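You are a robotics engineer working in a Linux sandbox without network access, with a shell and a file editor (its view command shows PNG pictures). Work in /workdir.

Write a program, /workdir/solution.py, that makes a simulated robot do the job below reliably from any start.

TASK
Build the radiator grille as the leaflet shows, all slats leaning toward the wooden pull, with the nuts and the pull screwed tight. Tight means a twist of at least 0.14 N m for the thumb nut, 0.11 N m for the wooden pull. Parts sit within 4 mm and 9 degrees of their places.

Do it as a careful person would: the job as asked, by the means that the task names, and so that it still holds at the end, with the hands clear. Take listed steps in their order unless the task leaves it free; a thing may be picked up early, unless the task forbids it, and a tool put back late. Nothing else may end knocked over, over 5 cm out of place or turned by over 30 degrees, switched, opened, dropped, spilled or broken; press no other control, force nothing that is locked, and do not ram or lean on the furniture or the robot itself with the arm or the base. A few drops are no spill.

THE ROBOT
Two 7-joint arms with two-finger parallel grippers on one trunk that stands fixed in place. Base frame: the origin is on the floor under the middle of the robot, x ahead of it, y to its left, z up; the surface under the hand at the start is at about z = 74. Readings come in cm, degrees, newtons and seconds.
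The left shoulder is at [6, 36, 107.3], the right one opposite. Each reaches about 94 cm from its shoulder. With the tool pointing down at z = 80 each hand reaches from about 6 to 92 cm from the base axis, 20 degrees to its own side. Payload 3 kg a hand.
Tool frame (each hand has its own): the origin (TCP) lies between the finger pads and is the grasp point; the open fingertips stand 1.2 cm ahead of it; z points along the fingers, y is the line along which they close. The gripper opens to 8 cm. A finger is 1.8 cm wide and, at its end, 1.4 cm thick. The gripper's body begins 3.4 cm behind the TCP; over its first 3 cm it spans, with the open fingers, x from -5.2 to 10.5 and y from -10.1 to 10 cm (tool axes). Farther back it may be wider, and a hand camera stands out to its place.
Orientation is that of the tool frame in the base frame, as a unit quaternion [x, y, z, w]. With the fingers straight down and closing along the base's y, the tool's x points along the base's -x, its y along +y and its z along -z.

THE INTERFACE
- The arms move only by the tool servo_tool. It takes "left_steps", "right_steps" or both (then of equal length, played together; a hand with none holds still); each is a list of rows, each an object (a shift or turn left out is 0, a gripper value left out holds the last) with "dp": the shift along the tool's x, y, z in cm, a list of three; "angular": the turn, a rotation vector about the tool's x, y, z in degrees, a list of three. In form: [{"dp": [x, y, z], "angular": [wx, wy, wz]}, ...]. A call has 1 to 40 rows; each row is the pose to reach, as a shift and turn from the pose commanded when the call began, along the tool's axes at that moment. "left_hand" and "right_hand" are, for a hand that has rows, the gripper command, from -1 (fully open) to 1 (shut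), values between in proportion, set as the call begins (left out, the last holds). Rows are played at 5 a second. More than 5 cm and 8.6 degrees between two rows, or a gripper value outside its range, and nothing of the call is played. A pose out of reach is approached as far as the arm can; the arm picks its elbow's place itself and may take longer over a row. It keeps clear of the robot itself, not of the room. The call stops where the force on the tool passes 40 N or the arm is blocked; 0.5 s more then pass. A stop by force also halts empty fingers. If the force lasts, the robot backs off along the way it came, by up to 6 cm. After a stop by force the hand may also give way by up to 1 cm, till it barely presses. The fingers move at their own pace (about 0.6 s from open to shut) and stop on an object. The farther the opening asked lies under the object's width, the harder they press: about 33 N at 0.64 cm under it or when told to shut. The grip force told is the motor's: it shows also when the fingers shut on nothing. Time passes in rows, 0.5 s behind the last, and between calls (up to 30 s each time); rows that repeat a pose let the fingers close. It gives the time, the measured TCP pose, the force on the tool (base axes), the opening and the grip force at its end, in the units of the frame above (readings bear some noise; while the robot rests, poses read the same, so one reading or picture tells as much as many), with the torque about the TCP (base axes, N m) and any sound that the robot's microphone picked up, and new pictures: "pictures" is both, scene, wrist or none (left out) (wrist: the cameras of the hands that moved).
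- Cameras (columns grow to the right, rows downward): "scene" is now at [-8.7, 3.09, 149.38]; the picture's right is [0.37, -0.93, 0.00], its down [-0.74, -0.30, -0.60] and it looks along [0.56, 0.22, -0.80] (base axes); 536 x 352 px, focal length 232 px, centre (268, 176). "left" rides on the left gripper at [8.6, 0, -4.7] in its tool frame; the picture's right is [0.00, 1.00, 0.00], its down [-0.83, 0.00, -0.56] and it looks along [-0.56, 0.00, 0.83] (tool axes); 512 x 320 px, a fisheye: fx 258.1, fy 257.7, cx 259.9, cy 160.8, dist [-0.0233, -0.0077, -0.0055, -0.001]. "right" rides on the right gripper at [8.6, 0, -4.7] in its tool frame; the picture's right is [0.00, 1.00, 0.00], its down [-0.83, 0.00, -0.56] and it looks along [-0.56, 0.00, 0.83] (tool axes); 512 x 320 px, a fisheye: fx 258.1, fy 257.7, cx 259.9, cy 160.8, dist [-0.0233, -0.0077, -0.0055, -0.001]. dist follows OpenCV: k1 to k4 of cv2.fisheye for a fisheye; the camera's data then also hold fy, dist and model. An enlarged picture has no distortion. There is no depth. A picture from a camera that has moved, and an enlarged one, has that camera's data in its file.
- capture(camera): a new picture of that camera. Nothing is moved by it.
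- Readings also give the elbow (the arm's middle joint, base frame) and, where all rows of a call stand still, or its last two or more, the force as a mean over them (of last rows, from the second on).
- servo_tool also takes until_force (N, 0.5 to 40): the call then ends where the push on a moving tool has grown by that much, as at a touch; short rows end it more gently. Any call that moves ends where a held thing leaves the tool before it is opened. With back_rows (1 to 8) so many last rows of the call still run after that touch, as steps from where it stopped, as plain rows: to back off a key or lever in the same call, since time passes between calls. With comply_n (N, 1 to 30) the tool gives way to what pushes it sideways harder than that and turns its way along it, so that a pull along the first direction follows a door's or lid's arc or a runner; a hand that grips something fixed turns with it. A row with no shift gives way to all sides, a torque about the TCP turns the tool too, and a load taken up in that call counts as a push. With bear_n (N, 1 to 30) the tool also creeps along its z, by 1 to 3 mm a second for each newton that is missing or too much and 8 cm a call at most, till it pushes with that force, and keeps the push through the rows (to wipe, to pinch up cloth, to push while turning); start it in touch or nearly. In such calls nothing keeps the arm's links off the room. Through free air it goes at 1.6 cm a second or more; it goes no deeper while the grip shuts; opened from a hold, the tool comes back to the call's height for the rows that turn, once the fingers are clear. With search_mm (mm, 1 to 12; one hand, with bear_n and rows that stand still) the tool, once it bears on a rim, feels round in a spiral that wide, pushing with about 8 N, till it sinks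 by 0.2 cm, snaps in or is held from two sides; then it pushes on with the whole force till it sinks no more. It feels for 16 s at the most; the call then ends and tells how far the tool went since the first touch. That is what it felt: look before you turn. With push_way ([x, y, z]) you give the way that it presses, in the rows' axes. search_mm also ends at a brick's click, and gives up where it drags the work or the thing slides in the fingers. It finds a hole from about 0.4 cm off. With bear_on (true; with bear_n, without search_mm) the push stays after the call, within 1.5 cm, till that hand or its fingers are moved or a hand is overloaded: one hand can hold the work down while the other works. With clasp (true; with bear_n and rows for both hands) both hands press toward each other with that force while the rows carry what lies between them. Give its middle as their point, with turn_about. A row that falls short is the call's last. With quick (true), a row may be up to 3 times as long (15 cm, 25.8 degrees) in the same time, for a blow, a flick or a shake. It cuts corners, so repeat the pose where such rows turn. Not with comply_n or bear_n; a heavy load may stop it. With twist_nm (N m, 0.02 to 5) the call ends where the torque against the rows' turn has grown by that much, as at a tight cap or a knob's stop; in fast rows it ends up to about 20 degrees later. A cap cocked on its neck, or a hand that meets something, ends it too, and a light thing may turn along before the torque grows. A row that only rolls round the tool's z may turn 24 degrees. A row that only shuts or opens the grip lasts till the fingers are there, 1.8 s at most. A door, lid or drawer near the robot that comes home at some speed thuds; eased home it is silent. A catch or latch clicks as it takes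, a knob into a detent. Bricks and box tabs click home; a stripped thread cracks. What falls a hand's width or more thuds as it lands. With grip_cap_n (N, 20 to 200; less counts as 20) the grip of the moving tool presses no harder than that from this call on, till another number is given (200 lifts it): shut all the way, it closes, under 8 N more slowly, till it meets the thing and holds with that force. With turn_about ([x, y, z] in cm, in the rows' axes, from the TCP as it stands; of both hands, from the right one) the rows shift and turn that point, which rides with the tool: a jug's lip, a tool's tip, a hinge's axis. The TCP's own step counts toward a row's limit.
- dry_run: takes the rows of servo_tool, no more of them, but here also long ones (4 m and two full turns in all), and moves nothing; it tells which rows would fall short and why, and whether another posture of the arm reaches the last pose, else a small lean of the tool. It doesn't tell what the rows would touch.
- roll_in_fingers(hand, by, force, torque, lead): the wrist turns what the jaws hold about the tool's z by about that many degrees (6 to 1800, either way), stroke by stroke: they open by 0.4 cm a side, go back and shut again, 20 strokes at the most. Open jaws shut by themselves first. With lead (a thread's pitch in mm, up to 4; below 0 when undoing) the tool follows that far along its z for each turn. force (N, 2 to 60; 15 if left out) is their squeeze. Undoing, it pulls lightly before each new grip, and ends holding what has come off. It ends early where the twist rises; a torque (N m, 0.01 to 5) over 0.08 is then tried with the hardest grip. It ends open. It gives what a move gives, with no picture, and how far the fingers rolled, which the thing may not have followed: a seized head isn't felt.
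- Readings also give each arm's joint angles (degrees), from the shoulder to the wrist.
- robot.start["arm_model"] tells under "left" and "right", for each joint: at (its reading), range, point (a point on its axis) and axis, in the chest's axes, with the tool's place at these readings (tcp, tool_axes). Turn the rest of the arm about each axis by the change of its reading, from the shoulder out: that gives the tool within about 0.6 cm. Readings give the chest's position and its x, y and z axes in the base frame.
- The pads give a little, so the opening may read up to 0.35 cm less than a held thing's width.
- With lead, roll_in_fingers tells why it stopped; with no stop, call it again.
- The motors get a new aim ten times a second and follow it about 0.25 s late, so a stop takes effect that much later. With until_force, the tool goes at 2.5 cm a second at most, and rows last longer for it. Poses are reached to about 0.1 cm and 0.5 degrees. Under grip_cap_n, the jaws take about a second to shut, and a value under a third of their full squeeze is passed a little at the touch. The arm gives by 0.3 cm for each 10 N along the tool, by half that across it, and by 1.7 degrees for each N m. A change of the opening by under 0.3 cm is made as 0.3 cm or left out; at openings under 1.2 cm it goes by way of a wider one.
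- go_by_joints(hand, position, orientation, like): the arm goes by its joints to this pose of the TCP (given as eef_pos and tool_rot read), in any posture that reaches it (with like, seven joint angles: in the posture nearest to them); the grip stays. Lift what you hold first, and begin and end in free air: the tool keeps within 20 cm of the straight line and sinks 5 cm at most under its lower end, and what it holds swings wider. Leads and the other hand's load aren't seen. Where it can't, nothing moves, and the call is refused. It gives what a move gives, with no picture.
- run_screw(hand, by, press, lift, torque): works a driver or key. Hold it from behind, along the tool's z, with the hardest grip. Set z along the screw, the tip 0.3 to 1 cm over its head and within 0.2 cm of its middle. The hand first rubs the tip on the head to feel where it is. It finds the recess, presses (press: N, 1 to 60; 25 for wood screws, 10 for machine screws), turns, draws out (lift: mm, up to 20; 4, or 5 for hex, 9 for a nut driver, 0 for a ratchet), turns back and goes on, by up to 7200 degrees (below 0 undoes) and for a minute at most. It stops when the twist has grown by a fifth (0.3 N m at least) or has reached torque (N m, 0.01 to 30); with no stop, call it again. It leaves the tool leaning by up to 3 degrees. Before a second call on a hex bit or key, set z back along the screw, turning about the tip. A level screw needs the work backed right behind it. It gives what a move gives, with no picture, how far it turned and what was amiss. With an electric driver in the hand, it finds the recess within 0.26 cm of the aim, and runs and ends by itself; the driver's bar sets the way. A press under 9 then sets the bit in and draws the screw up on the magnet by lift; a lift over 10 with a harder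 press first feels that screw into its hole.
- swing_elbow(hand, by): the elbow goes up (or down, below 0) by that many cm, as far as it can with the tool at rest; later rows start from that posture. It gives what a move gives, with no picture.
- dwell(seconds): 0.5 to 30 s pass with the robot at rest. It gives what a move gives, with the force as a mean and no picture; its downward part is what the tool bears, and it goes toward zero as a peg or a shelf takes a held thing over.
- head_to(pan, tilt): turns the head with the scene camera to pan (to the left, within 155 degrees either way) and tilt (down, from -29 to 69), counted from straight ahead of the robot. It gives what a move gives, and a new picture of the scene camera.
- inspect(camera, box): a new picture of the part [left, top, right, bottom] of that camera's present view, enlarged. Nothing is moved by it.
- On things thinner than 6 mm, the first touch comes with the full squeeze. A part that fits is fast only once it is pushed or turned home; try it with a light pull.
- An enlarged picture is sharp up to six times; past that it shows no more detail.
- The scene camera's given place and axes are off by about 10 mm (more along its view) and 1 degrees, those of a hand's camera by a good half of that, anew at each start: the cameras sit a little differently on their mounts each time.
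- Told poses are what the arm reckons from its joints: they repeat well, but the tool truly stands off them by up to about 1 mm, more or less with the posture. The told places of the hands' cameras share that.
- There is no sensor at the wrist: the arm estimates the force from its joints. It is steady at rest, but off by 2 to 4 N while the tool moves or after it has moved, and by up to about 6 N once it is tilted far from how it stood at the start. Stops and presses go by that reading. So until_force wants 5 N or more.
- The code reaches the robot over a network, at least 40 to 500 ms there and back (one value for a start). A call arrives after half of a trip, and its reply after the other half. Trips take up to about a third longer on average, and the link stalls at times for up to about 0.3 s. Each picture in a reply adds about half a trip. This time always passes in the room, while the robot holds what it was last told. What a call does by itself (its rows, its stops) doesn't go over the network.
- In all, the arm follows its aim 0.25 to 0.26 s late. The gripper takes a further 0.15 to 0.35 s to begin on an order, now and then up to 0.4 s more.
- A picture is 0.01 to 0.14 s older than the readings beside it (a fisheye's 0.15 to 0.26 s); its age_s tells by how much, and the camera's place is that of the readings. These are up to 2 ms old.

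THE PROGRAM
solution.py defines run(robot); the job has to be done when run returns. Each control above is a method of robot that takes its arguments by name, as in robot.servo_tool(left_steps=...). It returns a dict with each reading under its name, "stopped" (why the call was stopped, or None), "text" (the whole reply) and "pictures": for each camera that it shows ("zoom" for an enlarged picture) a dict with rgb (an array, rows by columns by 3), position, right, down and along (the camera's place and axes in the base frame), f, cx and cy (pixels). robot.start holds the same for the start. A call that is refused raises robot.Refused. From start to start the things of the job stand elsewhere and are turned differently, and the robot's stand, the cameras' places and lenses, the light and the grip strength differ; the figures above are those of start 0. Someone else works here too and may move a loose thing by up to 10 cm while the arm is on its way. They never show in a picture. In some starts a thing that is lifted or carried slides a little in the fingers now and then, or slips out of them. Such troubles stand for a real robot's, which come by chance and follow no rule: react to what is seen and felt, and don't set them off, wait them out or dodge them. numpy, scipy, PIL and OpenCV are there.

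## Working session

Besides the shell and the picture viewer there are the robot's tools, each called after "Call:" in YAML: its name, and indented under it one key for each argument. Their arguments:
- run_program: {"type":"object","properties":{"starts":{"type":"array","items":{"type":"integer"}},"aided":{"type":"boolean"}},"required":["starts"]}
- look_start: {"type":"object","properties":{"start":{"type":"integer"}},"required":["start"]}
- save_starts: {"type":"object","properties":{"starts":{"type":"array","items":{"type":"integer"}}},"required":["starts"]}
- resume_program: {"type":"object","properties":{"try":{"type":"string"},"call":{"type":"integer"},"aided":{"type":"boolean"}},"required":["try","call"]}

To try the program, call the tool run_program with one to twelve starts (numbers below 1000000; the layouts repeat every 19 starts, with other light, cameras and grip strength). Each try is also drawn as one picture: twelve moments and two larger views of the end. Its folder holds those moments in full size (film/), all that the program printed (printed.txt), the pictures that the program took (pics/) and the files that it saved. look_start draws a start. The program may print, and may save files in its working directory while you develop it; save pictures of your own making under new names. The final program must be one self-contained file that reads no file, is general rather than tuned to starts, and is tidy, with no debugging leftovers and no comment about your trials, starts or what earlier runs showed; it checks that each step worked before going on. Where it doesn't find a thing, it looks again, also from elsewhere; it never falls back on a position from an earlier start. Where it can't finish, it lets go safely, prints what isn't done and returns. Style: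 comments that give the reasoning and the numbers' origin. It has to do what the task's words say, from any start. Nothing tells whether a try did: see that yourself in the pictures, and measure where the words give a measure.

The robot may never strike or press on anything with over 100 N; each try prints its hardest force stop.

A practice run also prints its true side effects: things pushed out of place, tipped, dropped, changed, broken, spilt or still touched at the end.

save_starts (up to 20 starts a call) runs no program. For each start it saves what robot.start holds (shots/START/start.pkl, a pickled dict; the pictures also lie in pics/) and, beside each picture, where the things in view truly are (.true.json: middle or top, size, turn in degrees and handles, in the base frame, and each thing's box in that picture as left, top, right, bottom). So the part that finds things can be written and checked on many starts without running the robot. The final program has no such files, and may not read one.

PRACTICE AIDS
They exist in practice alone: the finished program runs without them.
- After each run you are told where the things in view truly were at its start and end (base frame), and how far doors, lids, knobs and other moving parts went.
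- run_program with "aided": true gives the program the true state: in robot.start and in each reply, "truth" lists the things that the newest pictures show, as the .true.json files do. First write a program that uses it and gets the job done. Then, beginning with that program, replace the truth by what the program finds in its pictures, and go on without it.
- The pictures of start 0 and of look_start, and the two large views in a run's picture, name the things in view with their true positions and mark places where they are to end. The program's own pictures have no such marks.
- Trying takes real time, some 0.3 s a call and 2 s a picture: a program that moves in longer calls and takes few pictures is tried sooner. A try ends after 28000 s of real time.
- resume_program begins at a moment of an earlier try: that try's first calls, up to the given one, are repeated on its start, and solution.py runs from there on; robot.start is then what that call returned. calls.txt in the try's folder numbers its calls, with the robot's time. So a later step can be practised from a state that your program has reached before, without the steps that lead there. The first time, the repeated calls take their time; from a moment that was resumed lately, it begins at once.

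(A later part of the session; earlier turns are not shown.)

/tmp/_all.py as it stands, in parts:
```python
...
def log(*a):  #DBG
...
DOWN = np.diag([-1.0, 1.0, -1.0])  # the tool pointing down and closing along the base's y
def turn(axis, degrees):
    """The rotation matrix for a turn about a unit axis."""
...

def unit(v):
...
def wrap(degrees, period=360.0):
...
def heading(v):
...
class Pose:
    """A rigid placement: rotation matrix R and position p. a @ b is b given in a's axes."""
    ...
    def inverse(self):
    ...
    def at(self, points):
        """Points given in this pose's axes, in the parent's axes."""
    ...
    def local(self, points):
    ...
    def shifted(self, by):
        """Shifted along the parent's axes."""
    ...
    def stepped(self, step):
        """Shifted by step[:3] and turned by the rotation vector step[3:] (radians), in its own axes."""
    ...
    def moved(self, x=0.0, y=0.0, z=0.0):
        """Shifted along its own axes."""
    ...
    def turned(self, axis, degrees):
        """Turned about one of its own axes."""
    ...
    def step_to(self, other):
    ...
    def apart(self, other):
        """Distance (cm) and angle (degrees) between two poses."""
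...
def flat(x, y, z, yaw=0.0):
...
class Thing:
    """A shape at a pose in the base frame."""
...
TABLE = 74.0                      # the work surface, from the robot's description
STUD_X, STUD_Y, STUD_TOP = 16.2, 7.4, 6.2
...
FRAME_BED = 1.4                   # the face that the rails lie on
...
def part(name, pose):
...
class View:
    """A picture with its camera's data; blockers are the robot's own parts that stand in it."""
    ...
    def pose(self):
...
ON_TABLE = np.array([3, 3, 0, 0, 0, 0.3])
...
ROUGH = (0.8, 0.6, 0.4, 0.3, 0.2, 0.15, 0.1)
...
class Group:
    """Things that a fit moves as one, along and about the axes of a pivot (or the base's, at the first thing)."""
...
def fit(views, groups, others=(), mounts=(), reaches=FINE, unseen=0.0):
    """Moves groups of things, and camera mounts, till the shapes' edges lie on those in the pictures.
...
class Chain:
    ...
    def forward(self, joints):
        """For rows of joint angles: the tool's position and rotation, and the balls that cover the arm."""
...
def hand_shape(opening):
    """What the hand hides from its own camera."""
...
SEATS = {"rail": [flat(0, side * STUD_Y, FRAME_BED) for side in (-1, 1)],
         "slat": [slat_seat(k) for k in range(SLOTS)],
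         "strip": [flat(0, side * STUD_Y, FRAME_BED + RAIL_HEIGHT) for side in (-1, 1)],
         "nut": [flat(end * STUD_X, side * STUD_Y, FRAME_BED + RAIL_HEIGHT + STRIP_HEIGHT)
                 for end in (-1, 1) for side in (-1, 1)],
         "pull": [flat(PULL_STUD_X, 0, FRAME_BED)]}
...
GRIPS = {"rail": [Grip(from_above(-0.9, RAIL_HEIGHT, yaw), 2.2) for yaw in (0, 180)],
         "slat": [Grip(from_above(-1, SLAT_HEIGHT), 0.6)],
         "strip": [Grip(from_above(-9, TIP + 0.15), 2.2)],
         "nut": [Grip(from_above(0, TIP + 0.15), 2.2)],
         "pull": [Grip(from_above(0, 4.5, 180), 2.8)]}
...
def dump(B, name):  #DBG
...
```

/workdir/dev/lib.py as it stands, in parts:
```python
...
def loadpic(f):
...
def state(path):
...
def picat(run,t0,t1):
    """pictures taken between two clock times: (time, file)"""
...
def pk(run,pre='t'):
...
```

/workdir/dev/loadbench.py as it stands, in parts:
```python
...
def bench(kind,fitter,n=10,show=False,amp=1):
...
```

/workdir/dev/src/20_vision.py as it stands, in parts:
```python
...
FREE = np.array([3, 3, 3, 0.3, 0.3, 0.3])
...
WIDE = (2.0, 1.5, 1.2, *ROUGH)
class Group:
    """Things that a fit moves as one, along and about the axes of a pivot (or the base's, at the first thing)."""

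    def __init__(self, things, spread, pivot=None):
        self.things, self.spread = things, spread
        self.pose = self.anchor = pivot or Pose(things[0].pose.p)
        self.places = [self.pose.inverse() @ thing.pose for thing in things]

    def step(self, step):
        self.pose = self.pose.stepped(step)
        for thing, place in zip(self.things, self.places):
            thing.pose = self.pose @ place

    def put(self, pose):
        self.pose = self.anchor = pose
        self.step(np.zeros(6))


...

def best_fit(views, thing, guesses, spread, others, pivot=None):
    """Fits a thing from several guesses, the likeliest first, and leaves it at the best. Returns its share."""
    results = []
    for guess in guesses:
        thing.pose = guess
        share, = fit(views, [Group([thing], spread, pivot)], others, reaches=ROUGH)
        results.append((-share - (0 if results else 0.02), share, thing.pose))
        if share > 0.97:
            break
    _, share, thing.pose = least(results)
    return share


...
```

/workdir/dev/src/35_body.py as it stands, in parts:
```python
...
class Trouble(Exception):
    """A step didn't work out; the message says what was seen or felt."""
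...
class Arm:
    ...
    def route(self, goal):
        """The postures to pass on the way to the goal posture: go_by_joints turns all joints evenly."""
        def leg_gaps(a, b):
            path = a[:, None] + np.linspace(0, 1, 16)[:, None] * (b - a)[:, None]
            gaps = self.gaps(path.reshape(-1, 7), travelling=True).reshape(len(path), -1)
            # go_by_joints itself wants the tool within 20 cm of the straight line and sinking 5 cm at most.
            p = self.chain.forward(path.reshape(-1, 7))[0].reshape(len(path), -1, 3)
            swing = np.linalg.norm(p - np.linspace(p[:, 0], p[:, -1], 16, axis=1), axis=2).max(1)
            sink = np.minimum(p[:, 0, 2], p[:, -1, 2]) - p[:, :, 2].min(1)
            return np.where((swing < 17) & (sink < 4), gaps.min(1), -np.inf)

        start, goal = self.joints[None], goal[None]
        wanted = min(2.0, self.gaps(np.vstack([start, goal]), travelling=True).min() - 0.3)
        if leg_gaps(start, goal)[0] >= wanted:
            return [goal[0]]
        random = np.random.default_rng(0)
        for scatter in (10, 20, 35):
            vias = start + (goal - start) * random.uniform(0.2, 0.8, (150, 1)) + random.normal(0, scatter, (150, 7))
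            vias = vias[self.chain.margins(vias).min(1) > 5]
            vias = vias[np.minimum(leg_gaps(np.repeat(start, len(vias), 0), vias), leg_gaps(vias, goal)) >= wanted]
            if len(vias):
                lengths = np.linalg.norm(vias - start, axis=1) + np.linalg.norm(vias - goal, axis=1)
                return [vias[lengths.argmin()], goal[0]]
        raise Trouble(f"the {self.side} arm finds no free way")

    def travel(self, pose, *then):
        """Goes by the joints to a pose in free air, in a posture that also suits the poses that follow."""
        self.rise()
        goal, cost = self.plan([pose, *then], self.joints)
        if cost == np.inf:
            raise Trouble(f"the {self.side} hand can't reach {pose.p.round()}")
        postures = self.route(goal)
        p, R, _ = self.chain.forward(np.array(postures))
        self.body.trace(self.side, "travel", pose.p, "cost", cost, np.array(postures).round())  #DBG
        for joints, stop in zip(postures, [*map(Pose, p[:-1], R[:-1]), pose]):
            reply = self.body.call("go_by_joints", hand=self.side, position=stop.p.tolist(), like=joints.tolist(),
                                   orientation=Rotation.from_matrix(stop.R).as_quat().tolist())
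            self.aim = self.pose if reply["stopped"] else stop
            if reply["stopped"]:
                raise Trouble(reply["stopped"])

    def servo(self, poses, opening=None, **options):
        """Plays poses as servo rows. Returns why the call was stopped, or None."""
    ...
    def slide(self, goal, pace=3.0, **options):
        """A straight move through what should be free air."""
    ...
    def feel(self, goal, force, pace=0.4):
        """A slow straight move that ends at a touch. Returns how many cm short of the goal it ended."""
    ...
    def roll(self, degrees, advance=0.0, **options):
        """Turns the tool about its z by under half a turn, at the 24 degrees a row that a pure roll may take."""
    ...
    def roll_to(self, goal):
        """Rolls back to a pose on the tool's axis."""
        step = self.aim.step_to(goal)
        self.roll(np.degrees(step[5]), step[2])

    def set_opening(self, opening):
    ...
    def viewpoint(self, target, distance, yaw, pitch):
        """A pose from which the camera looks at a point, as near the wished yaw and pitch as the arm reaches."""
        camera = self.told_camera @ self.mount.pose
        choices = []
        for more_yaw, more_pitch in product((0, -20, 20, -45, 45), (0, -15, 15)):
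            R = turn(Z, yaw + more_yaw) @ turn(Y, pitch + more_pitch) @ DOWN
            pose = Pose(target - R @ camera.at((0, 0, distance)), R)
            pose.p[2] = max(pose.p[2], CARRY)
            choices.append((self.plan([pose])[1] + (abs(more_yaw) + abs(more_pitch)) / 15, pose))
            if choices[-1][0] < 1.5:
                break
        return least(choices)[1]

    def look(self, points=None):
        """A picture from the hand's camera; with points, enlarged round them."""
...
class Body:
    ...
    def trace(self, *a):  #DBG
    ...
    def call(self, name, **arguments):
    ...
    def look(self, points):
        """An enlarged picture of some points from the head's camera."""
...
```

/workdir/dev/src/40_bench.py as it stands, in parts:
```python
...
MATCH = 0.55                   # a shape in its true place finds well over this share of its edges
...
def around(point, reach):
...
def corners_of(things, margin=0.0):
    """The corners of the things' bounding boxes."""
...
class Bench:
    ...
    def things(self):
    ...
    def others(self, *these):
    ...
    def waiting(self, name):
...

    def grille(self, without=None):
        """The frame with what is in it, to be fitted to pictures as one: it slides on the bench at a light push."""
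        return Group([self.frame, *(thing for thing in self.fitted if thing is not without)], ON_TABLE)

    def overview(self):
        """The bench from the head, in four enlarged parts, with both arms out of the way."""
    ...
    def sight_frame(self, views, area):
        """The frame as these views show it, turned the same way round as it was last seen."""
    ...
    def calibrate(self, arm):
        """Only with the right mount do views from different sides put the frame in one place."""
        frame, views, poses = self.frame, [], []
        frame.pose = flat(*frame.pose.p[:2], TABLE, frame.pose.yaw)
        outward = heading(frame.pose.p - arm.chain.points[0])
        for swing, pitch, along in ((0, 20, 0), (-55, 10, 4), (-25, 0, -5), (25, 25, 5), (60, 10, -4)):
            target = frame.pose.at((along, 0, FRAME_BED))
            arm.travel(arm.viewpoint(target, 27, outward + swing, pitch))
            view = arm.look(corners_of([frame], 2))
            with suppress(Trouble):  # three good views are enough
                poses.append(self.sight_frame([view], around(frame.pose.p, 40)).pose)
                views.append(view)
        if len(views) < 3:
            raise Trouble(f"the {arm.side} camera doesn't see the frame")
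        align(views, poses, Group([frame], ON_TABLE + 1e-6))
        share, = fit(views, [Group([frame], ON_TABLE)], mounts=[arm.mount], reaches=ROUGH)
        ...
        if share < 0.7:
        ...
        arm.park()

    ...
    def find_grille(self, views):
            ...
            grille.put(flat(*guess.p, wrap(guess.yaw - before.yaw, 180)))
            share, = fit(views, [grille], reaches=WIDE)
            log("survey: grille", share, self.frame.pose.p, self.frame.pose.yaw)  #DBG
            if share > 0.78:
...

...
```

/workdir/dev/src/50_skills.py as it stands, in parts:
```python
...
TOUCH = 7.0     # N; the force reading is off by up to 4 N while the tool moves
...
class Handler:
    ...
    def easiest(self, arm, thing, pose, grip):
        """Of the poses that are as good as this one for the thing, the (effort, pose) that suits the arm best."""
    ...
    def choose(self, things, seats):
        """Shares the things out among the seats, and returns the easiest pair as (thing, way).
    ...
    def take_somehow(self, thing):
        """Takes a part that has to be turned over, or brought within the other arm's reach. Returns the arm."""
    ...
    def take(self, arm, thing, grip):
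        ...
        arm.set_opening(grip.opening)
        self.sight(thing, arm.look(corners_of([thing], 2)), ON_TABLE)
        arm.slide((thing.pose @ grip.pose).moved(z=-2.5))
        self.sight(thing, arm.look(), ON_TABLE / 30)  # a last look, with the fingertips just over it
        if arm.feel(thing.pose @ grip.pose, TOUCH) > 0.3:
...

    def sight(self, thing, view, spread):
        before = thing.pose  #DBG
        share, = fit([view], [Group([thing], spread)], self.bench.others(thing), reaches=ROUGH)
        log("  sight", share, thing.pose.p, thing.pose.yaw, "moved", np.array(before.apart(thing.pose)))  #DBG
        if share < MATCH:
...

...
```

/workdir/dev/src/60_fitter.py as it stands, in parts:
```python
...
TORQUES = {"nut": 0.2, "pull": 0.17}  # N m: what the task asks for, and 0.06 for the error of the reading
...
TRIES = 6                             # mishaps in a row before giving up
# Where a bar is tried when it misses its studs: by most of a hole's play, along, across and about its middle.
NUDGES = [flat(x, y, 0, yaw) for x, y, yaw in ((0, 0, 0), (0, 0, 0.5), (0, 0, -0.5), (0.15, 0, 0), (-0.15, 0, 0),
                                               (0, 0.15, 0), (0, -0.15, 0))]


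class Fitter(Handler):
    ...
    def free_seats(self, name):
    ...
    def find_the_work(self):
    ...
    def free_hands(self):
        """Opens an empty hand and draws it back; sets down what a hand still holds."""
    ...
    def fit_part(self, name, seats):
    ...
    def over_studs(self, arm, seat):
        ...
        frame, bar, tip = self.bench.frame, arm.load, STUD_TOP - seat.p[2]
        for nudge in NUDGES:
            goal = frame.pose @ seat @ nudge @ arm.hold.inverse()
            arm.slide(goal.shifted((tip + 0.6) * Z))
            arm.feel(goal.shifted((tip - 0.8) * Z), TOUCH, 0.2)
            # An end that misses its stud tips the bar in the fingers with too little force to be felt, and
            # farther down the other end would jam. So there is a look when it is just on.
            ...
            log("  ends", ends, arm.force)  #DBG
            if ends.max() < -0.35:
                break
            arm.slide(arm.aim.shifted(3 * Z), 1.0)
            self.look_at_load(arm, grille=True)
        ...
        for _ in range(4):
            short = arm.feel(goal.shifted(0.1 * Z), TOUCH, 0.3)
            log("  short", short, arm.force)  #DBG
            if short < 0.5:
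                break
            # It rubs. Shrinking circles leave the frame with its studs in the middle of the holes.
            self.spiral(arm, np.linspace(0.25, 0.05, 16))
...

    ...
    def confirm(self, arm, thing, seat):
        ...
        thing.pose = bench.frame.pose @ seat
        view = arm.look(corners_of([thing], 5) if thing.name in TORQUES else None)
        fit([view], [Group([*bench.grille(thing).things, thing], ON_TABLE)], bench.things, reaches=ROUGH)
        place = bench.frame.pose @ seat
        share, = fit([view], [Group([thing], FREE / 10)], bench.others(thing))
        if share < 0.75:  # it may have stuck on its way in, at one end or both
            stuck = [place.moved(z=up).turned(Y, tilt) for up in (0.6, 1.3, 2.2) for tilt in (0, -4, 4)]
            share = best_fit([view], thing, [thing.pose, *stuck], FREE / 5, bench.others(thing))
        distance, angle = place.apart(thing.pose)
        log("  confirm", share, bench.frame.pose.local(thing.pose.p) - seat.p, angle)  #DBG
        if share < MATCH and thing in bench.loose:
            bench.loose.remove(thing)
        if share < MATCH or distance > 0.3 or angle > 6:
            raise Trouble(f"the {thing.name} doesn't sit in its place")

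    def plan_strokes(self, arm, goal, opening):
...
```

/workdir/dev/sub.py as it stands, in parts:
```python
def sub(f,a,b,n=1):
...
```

```bash
cd /workdir/dev; cat > t8.py <<'E'
from lib import *
os.chdir('/tmp')
for run,tr in (('026_start43',(57.5,11.4,99)),('026_start39',(60,16.5,-95)),('026_start47',(53.2,22.6,-89))):
    F=state(pk(run,'s')[1]); B=F.bench
    fr0=B.frame.pose
    res={0:[],1:[]}
    for t,f in picat(run,110,520):
        if 'zoom' in f: continue
        a=F.body.left if 'left' in f else F.body.right
        V=View(loadpic(f),a.mount); tool=V.told@a.told_camera.inverse()
        if abs(tool.R[2,2]+0.866)>0.02: continue
        loc=fr0.local(tool.at((0,0,(77.1-tool.p[2])/tool.R[2,2]))); k=int(round(loc[0]/2.6))+5
        if not 0<=k<=10: continue
        V.blockers=[Thing('h',hand_shape(0.6),tool)]
        for mode in (0,1):
            fr=part('frame',fr0); rails=[part('rail',fr0@s) for s in SEATS['rail']]; sl=[part('slat',fr0@s) for s in SEATS['slat'][:k]]
            held=part('slat',tool@GRIPS['slat'][0].pose.inverse())
            s,=fit([V],[Group([fr,*rails[:2*mode]],ON_TABLE)],[*rails,*sl,held],reaches=ROUGH)
            res[mode].append([k,s,*(fr0.local(fr.pose.at(SEATS['slat'][k].p))-SEATS['slat'][k].p)[:2],wrap(fr.pose.yaw-fr0.yaw)])
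    print(run,fr0.p,fr0.yaw,tr)
    for m in res:
        r=np.array(res[m]); print(m,len(r),'mean',r[:,1:].mean(0),'sd',r[:,1:].std(0),'min share',r[:,1].min().round(2))
    print(np.c_[res[0],np.array(res[1])[:,1:]][::2].round(2))
E
python3 t8.py
```

```text
026_start43 [57.419 11.109 74.   ] 99.33662010014174 (57.5, 11.4, 99)
0 20 mean [ 0.883 -0.057 -0.192  0.176] sd [0.057 0.088 0.048 0.066] min share 0.75
1 20 mean [ 0.856 -0.14  -0.187  0.193] sd [0.048 0.092 0.02  0.038] min share 0.76
[[ 0.    0.96  0.07 -0.18  0.22  0.91 -0.03 -0.15  0.19]
 [ 1.    0.96  0.06 -0.21  0.24  0.91 -0.04 -0.19  0.21]
 [ 2.    0.96  0.02 -0.18  0.24  0.9  -0.05 -0.16  0.23]
 [ 3.    0.95 -0.01 -0.21  0.24  0.88 -0.07 -0.19  0.24]
 [ 4.    0.92 -0.01 -0.19  0.25  0.88 -0.06 -0.18  0.25]
 [ 5.    0.91 -0.11 -0.2   0.13  0.85 -0.19 -0.18  0.14]
 [ 6.    0.84 -0.09 -0.22  0.12  0.78 -0.2  -0.2   0.16]
 [ 7.    0.88 -0.1  -0.2   0.11  0.84 -0.19 -0.16  0.2 ]
 [ 8.    0.89 -0.12 -0.24  0.09  0.77 -0.24 -0.22  0.17]
 [ 9.    0.75 -0.15 -0.    0.1   0.8  -0.26 -0.2   0.21]]
026_start39 [60.134 16.282 74.   ] -94.4308352188502 (60, 16.5, -95)
0 16 mean [ 0.834 -0.131 -0.047 -0.144] sd [0.038 0.026 0.027 0.03 ] min share 0.76
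1 16 mean [ 0.833 -0.111 -0.025 -0.057] sd [0.023 0.024 0.026 0.056] min share 0.8
[[ 0.    0.91 -0.14 -0.01 -0.06  0.85 -0.06  0.01  0.08]
 [ 1.    0.82 -0.14 -0.02 -0.14  0.86 -0.09  0.02  0.  ]
 [ 2.    0.91 -0.18 -0.01 -0.13  0.86 -0.12  0.01 -0.03]
 [ 3.    0.86 -0.12 -0.04 -0.19  0.84 -0.09 -0.01 -0.08]
 [ 4.    0.81 -0.12 -0.05 -0.19  0.8  -0.14 -0.03 -0.09]
 [ 5.    0.76 -0.1  -0.08 -0.16  0.82 -0.12 -0.04 -0.04]
 [ 6.    0.8  -0.13 -0.07 -0.15  0.82 -0.14 -0.03 -0.01]
 [ 7.    0.81 -0.1  -0.08 -0.18  0.81 -0.12 -0.03 -0.02]]
026_start47 [53.145 22.792 74.   ] -89.05264944583378 (53.2, 22.6, -89)
0 20 mean [ 0.856  0.221  0.005 -0.045] sd [0.074 0.056 0.072 0.082] min share 0.73
1 20 mean [ 0.846  0.207  0.002 -0.016] sd [0.069 0.033 0.08  0.07 ] min share 0.74
[[ 0.    0.98  0.23  0.09 -0.1   0.94  0.13  0.07  0.04]
 [ 1.    0.73  0.33 -0.08 -0.25  0.79  0.23 -0.11 -0.08]
 [ 2.    0.96  0.29  0.07 -0.1   0.91  0.2   0.06  0.01]
 [ 3.    0.77  0.25 -0.09 -0.06  0.84  0.23 -0.12 -0.11]
 [ 4.    0.9   0.24  0.07 -0.01  0.9   0.2   0.08  0.02]
 [ 5.    0.79  0.15 -0.08  0.05  0.75  0.22 -0.08  0.06]
 [ 6.    0.9   0.17  0.06  0.01  0.9   0.17  0.06 -0.  ]
 [ 7.    0.85  0.19  0.05 -0.12  0.88  0.19  0.06 -0.05]
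 [ 8.    0.79  0.22 -0.1   0.07  0.74  0.28 -0.09  0.11]
 [ 9.    0.87  0.15  0.04 -0.03  0.84  0.16  0.05  0.  ]]
```

```bash
cd /workdir/dev; rm -rf src_bak3; cp -r src src_bak3; ./r <<'E'
from sub import sub
# riders
sub('20_vision.py','''    """Things that a fit moves as one, along and about the axes of a pivot (or the base's, at the first thing)."""

    def __init__(self, things, spread, pivot=None):
        self.things, self.spread = things, spread
        self.pose = self.anchor = pivot or Pose(things[0].pose.p)
        self.places = [self.pose.inverse() @ thing.pose for thing in things]

    def step(self, step):
        self.pose = self.pose.stepped(step)
        for thing, place in zip(self.things, self.places):
            thing.pose = self.pose @ place
''','''    """Things that a fit moves as one, along and about the axes of a pivot (or the base's, at the first thing).

    Riders are moved along, but their edges don't count.
    """

    def __init__(self, things, spread, pivot=None, riders=()):
        self.things, self.spread = things, spread
        self.pose = self.anchor = pivot or Pose(things[0].pose.p)
        self.places = {thing: self.pose.inverse() @ thing.pose for thing in [*things, *riders]}

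    def step(self, step):
        self.pose = self.pose.stepped(step)
        for thing, place in self.places.items():
            thing.pose = self.pose @ place
''')
sub('40_bench.py','''    def grille(self, without=None):
        """The frame with what is in it, to be fitted to pictures as one: it slides on the bench at a light push."""
        return Group([self.frame, *(thing for thing in self.fitted if thing is not without)], ON_TABLE)
''','''    def grille(self, *more):
        """The frame with what is in it, to be fitted to pictures as one: it slides on the bench at a light push.

        Slats and strips have too much play in their places to tell where it is.
        """
        rails = [thing for thing in self.fitted if thing.name == "rail"]
        return Group([self.frame, *rails], ON_TABLE, riders=[*self.fitted, *more])
''')
sub('40_bench.py','''            share, = fit(views, [grille], reaches=WIDE)
''','''            share, = fit(views, [grille], self.fitted, reaches=WIDE)
''')
sub('40_bench.py','''        for swing, pitch, along in ((0, 20, 0), (-55, 10, 4), (-25, 0, -5), (25, 25, 5), (60, 10, -4)):
            target = frame.pose.at((along, 0, FRAME_BED))
            arm.travel(arm.viewpoint(target, 27, outward + swing, pitch))
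            view = arm.look(corners_of([frame], 2))
            with suppress(Trouble):  # three good views are enough
                poses.append(self.sight_frame([view], around(frame.pose.p, 40)).pose)
                views.append(view)
''','''        for swing, pitch, along in ((0, 20, 0), (-55, 10, 4), (-25, 0, -5), (25, 25, 5), (60, 10, -4)):
            with suppress(Trouble):  # three good views are enough
                arm.travel(arm.viewpoint(frame.pose.at((along, 0, FRAME_BED)), 27, outward + swing, pitch))
                view = arm.look(corners_of([frame], 2))
                poses.append(self.sight_frame([view], around(frame.pose.p, 40)).pose)
                views.append(view)
''')
sub('35_body.py','''        for more_yaw, more_pitch in product((0, -20, 20, -45, 45), (0, -15, 15)):
            R = turn(Z, yaw + more_yaw) @ turn(Y, pitch + more_pitch) @ DOWN
''','''        for more_yaw, more_pitch in product((0, -20, 20, -45, 45), (0, -15, 15, -30)):
            R = turn(Z, yaw + more_yaw) @ turn(Y, pitch + more_pitch) @ DOWN
''')
# travel
sub('35_body.py','''        postures = self.route(goal)
        p, R, _ = self.chain.forward(np.array(postures))
        self.body.trace(self.side, "travel", pose.p, "cost", cost, np.array(postures).round())  #DBG
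        for joints, stop in zip(postures, [*map(Pose, p[:-1], R[:-1]), pose]):
            reply = self.body.call("go_by_joints", hand=self.side, position=stop.p.tolist(), like=joints.tolist(),
                                   orientation=Rotation.from_matrix(stop.R).as_quat().tolist())
            self.aim = self.pose if reply["stopped"] else stop
            if reply["stopped"]:
                raise Trouble(reply["stopped"])
''','''        vias = self.route(goal)
        self.body.trace(self.side, "travel", pose.p, "cost", cost, np.array([*vias, goal]).round())  #DBG
        for via in vias:
            self.go(via)
        self.go(goal, pose)

    def go(self, joints, pose=None, halvings=2):
        """One leg of a route. If the robot finds no way for it, it is asked for half the way at a time."""
        if pose is None:
            (p,), (R,), _ = self.chain.forward(joints[None])
            pose = Pose(p, R)
        try:
            reply = self.body.call("go_by_joints", hand=self.side, position=pose.p.tolist(), like=joints.tolist(),
                                   orientation=Rotation.from_matrix(pose.R).as_quat().tolist())
        except Trouble:
            log("   refused", halvings, self.joints, joints)  #DBG
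            if not halvings:
                raise
            self.go((self.joints + joints) / 2, None, halvings - 1)
            return self.go(joints, pose, halvings - 1)
        self.aim = self.pose if reply["stopped"] else pose
        if reply["stopped"]:
            raise Trouble(reply["stopped"])
''')
sub('35_body.py','''        if leg_gaps(start, goal)[0] >= wanted:
            return [goal[0]]''','''        if leg_gaps(start, goal)[0] >= wanted:
            return []''')
sub('35_body.py','''                return [vias[lengths.argmin()], goal[0]]''','''                return [vias[lengths.argmin()]]''')
sub('35_body.py','''        """Rolls back to a pose on the tool's axis."""
        step = self.aim.step_to(goal)
        self.roll(np.degrees(step[5]), step[2])
''','''        """Rolls back to a pose on the tool's axis, against the way of tightening even after more than half a turn."""
        between = self.aim.inverse() @ goal
        degrees = wrap(between.yaw + 90) - 90
        parts = int(abs(degrees) / 178) + 1
        for _ in range(parts):
            self.roll(degrees / parts, between.p[2] / parts)
''')
# sight
sub('20_vision.py','''def best_fit(views, thing, guesses, spread, others, pivot=None):
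    """Fits a thing from several guesses, the likeliest first, and leaves it at the best. Returns its share."""
    results = []
    for guess in guesses:
        thing.pose = guess
        share, = fit(views, [Group([thing], spread, pivot)], others, reaches=ROUGH)
''','''def best_fit(views, thing, guesses, spread, others, pivot=None):
    """Fits a thing from several guesses, the likeliest first, and leaves it at the best. Returns its share.

    From one guess alone, a fit may settle with one of the shape's edges on another of the thing's.
    """
    results = []
    for guess in guesses:
        thing.pose = guess
        share, = fit(views, [Group([thing], spread, pivot)], others, reaches=ROUGH)
''')
sub('50_skills.py','''        self.sight(thing, arm.look(corners_of([thing], 2)), ON_TABLE)
''','''        self.sight(thing, arm.look(corners_of([thing], 2)), ON_TABLE, 0.6)
''')
sub('50_skills.py','''        self.sight(thing, arm.look(), ON_TABLE / 30)  #''','''        self.sight(thing, arm.look(), ON_TABLE / 30, 0.3)  #''')
sub('50_skills.py','''    def sight(self, thing, view, spread):
        before = thing.pose  #DBG
        share, = fit([view], [Group([thing], spread)], self.bench.others(thing), reaches=ROUGH)
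''','''    def sight(self, thing, view, spread, doubt):
        before = thing.pose  #DBG
        guesses = [thing.pose.shifted((x, y, 0)) for x, y in product((0, -doubt, doubt), repeat=2)]
        share = best_fit([view], thing, guesses, spread, self.bench.others(thing))
''')
# bars
sub('60_fitter.py','''# Where a bar is tried when it misses its studs: by most of a hole's play, along, across and about its middle.
NUDGES = [flat(x, y, 0, yaw) for x, y, yaw in ((0, 0, 0), (0, 0, 0.5), (0, 0, -0.5), (0.15, 0, 0), (-0.15, 0, 0),
                                               (0, 0.15, 0), (0, -0.15, 0))]
''','''PRESS = 15.0                          # N that take a bar down over studs that rub
# How far a bar is lowered over its studs before it is looked at. A rail, 3 cm thick, jams if it tips by 4 degrees.
JUST_ON = {"rail": 0.8, "strip": 1.3}
# Where the end of a bar that missed its stud is tried next, along and across: by most of a hole's play at a time.
NUDGES = [(0, 0), (0, 0.15), (0, -0.15), (0.15, 0), (-0.15, 0), (0, 0.3), (0, -0.3)]
''')
sub('60_fitter.py','''        for nudge in NUDGES:
            goal = frame.pose @ seat @ nudge @ arm.hold.inverse()
            arm.slide(goal.shifted((tip + 0.6) * Z))
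            arm.feel(goal.shifted((tip - 0.8) * Z), TOUCH, 0.2)
''','''        missed = np.ones(2, bool)
        for along, across in NUDGES:
            front, back = across * missed
            nudge = flat(along, (front + back) / 2, 0, heading((2 * STUD_X, front - back)))
            goal = frame.pose @ seat @ nudge @ arm.hold.inverse()
            arm.slide(goal.shifted((tip + 0.6) * Z))
            arm.feel(goal.shifted((tip - JUST_ON[bar.name]) * Z), TOUCH, 0.2)
''')
sub('60_fitter.py','''            if ends.max() < -0.35:
                break
''','''            missed = ends > -0.5 * JUST_ON[bar.name]
            if not missed.any():
                break
''')
sub('60_fitter.py','''            short = arm.feel(goal.shifted(0.1 * Z), TOUCH, 0.3)
            log("  short", short, arm.force)  #DBG
            if short < 0.5:
                break
''','''            arm.feel(goal.shifted(-0.3 * Z), PRESS, 0.3)
            log("  short", arm.pose.p[2] - goal.p[2], arm.force)  #DBG
            if arm.pose.p[2] - goal.p[2] < 0.3:
                break
''')
sub('60_fitter.py','''        view = arm.look(corners_of([thing], 5) if thing.name in TORQUES else None)
        fit([view], [Group([*bench.grille(thing).things, thing], ON_TABLE)], bench.things, reaches=ROUGH)
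        place = bench.frame.pose @ seat
        share, = fit([view], [Group([thing], FREE / 10)], bench.others(thing))
        if share < 0.75:  # it may have stuck on its way in, at one end or both
            stuck = [place.moved(z=up).turned(Y, tilt) for up in (0.6, 1.3, 2.2) for tilt in (0, -4, 4)]
            share = best_fit([view], thing, [thing.pose, *stuck], FREE / 5, bench.others(thing))
        distance, angle = place.apart(thing.pose)
        log("  confirm", share, bench.frame.pose.local(thing.pose.p) - seat.p, angle)  #DBG
        if share < MATCH and thing in bench.loose:
            bench.loose.remove(thing)
        if share < MATCH or distance > 0.3 or angle > 6:
            raise Trouble(f"the {thing.name} doesn't sit in its place")
''','''        views = [arm.look(corners_of([thing], 7) if thing.name in TORQUES else None)]
        if thing.name in JUST_ON:  # a bar's far end, and the height of both, show better from the side
            arm.travel(arm.viewpoint(thing.pose.p, 22, wrap(bench.frame.pose.yaw + 90, 180), 0))
            views.append(arm.look())
        fit(views, [bench.grille(thing)], bench.things, reaches=ROUGH)
        place = bench.frame.pose @ seat
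        share, = fit(views, [Group([thing], FREE / 10)], bench.others(thing))
        if share < 0.85:  # it may have stuck on its way in, at one end or both
            stuck = [place.moved(z=up).turned(Y, tilt * up) for up in (0.5, 1.0, 2.0) for tilt in (0, -3, 3)]
            share = best_fit(views, thing, [thing.pose, *stuck], FREE / 5, bench.others(thing))
        off = np.linalg.norm(thing.pose.at(thing.shape.spine) - place.at(thing.shape.spine), axis=1).max()
        angle = place.apart(thing.pose)[1]
        log("  confirm", share, bench.frame.pose.local(thing.pose.p) - seat.p, angle, "off", off)  #DBG
        if share < MATCH and thing in bench.loose:
            bench.loose.remove(thing)
        if share < MATCH or off > 0.38 or angle > 6:
            raise Trouble(f"the {thing.name} doesn't sit in its place")
        thing.pose = place
''')
E
cat > collect.py <<'E'
def run(robot):
    import zlib
    rng = np.random.default_rng(zlib.crc32(robot.start["pictures"]["scene"]["rgb"].tobytes()))
    F = Fitter(robot); F.find_the_work(); B = F.bench; body = F.body
    count = [0]
    def drop(name, where=None):
        seats = F.free_seats(name)
        thing, (effort, *way) = F.choose(B.waiting(name), seats[:1] if name == "slat" else seats)
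        if effort < np.inf:
            arm, grip, thing.pose, place = way
            if name == "slat":
                thing = B.waiting(name)[rng.integers(len(B.waiting(name)))]
                e, thing.pose = F.easiest(arm, thing, thing.pose, grip)
                if e == np.inf: return
            F.take(arm, thing, grip)
        else:
            arm = F.take_somehow(thing); place = B.frame.pose @ seats[0]
        share = rng.uniform(0, 1) ** 2 if where is None else where
        way = (place.p - arm.aim.p) * (1, 1, 0)
        spot = arm.aim.shifted(way * share)
        if share > 0.3: spot = spot.turned(Z, rng.uniform(-30, 30))
        if arm.plan([spot])[1] < np.inf and share > 0.03: arm.travel(spot)
        speed = unit(way) * rng.uniform(0, 1.2)
        arm.load = None
        arm.servo([arm.aim.shifted(speed * k) for k in range(1, 6)], arm.grip.opening)
        site = np.r_[(arm.aim @ arm.hold).p[:2] - 2 * speed[:2], TABLE + 2]
        B.loose.remove(thing)
        body.call("dwell", seconds=2)
        views = []
        outward = heading(site - arm.chain.points[0])
        for swing, pitch in (0, 32), (-55, 5), (55, 5), (0, -10):
            with suppress(Trouble):
                arm.travel(arm.viewpoint(site, 26, outward + swing, pitch))
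                views.append(arm.look([site + (x, y, 0) for x in (-19, 19) for y in (-19, 19)]))
        count[0] += 1
        dump(F, "d%d.pkl" % count[0])
        pickle.dump(dict(name=name, site=site, side=arm.side, was=(thing.pose.p, thing.pose.R), share=share,
                         views=[(v.rgb.astype(np.uint8), v.told.p, v.told.R, v.focal, v.centre) for v in views]), open("v%d.pkl" % count[0], "wb"))
        log("DROPPED", count[0], name, site, share)
    plan = []
    kind = rng.integers(3)
    if kind == 0:
        plan = [("drop", "slat", 0), ("drop", "rail", None), ("drop", "nut", None), ("drop", "pull", None), ("drop", "strip", 0), ("drop", "rail", 0), ("drop", "slat", None), ("drop", "nut", 0), ("drop", "strip", None)]
    elif kind == 1:
        plan = [("fit", "rail"), ("fit", "rail"), ("drop", "slat", 0), ("drop", "nut", 0), ("drop", "pull", 0), ("drop", "slat", 0.9), ("drop", "nut", 0.8), ("drop", "strip", None), ("drop", "slat", None)]
    else:
        plan = [("fit", "rail"), ("fit", "rail"), *[("fit", "slat")] * 5, ("drop", "slat", None), ("drop", "nut", 0.85), ("drop", "slat", 1.0), ("drop", "pull", None), ("drop", "strip", 0.9), ("drop", "nut", None)]
    for what, name, *where in plan:
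        try:
            if what == "fit":
                F.fit_part(name, F.free_seats(name)[:1 if name == "slat" else 9])
            elif B.waiting(name):
                drop(name, *where)
        except Trouble as trouble:
            log("TROUBLE", body.clock, trouble); print(what, name, trouble)
            with suppress(Trouble): F.free_hands()
    F.free_hands()
    B.overview()
E
python3 build.py collect.py
```

```text
(no output)
```

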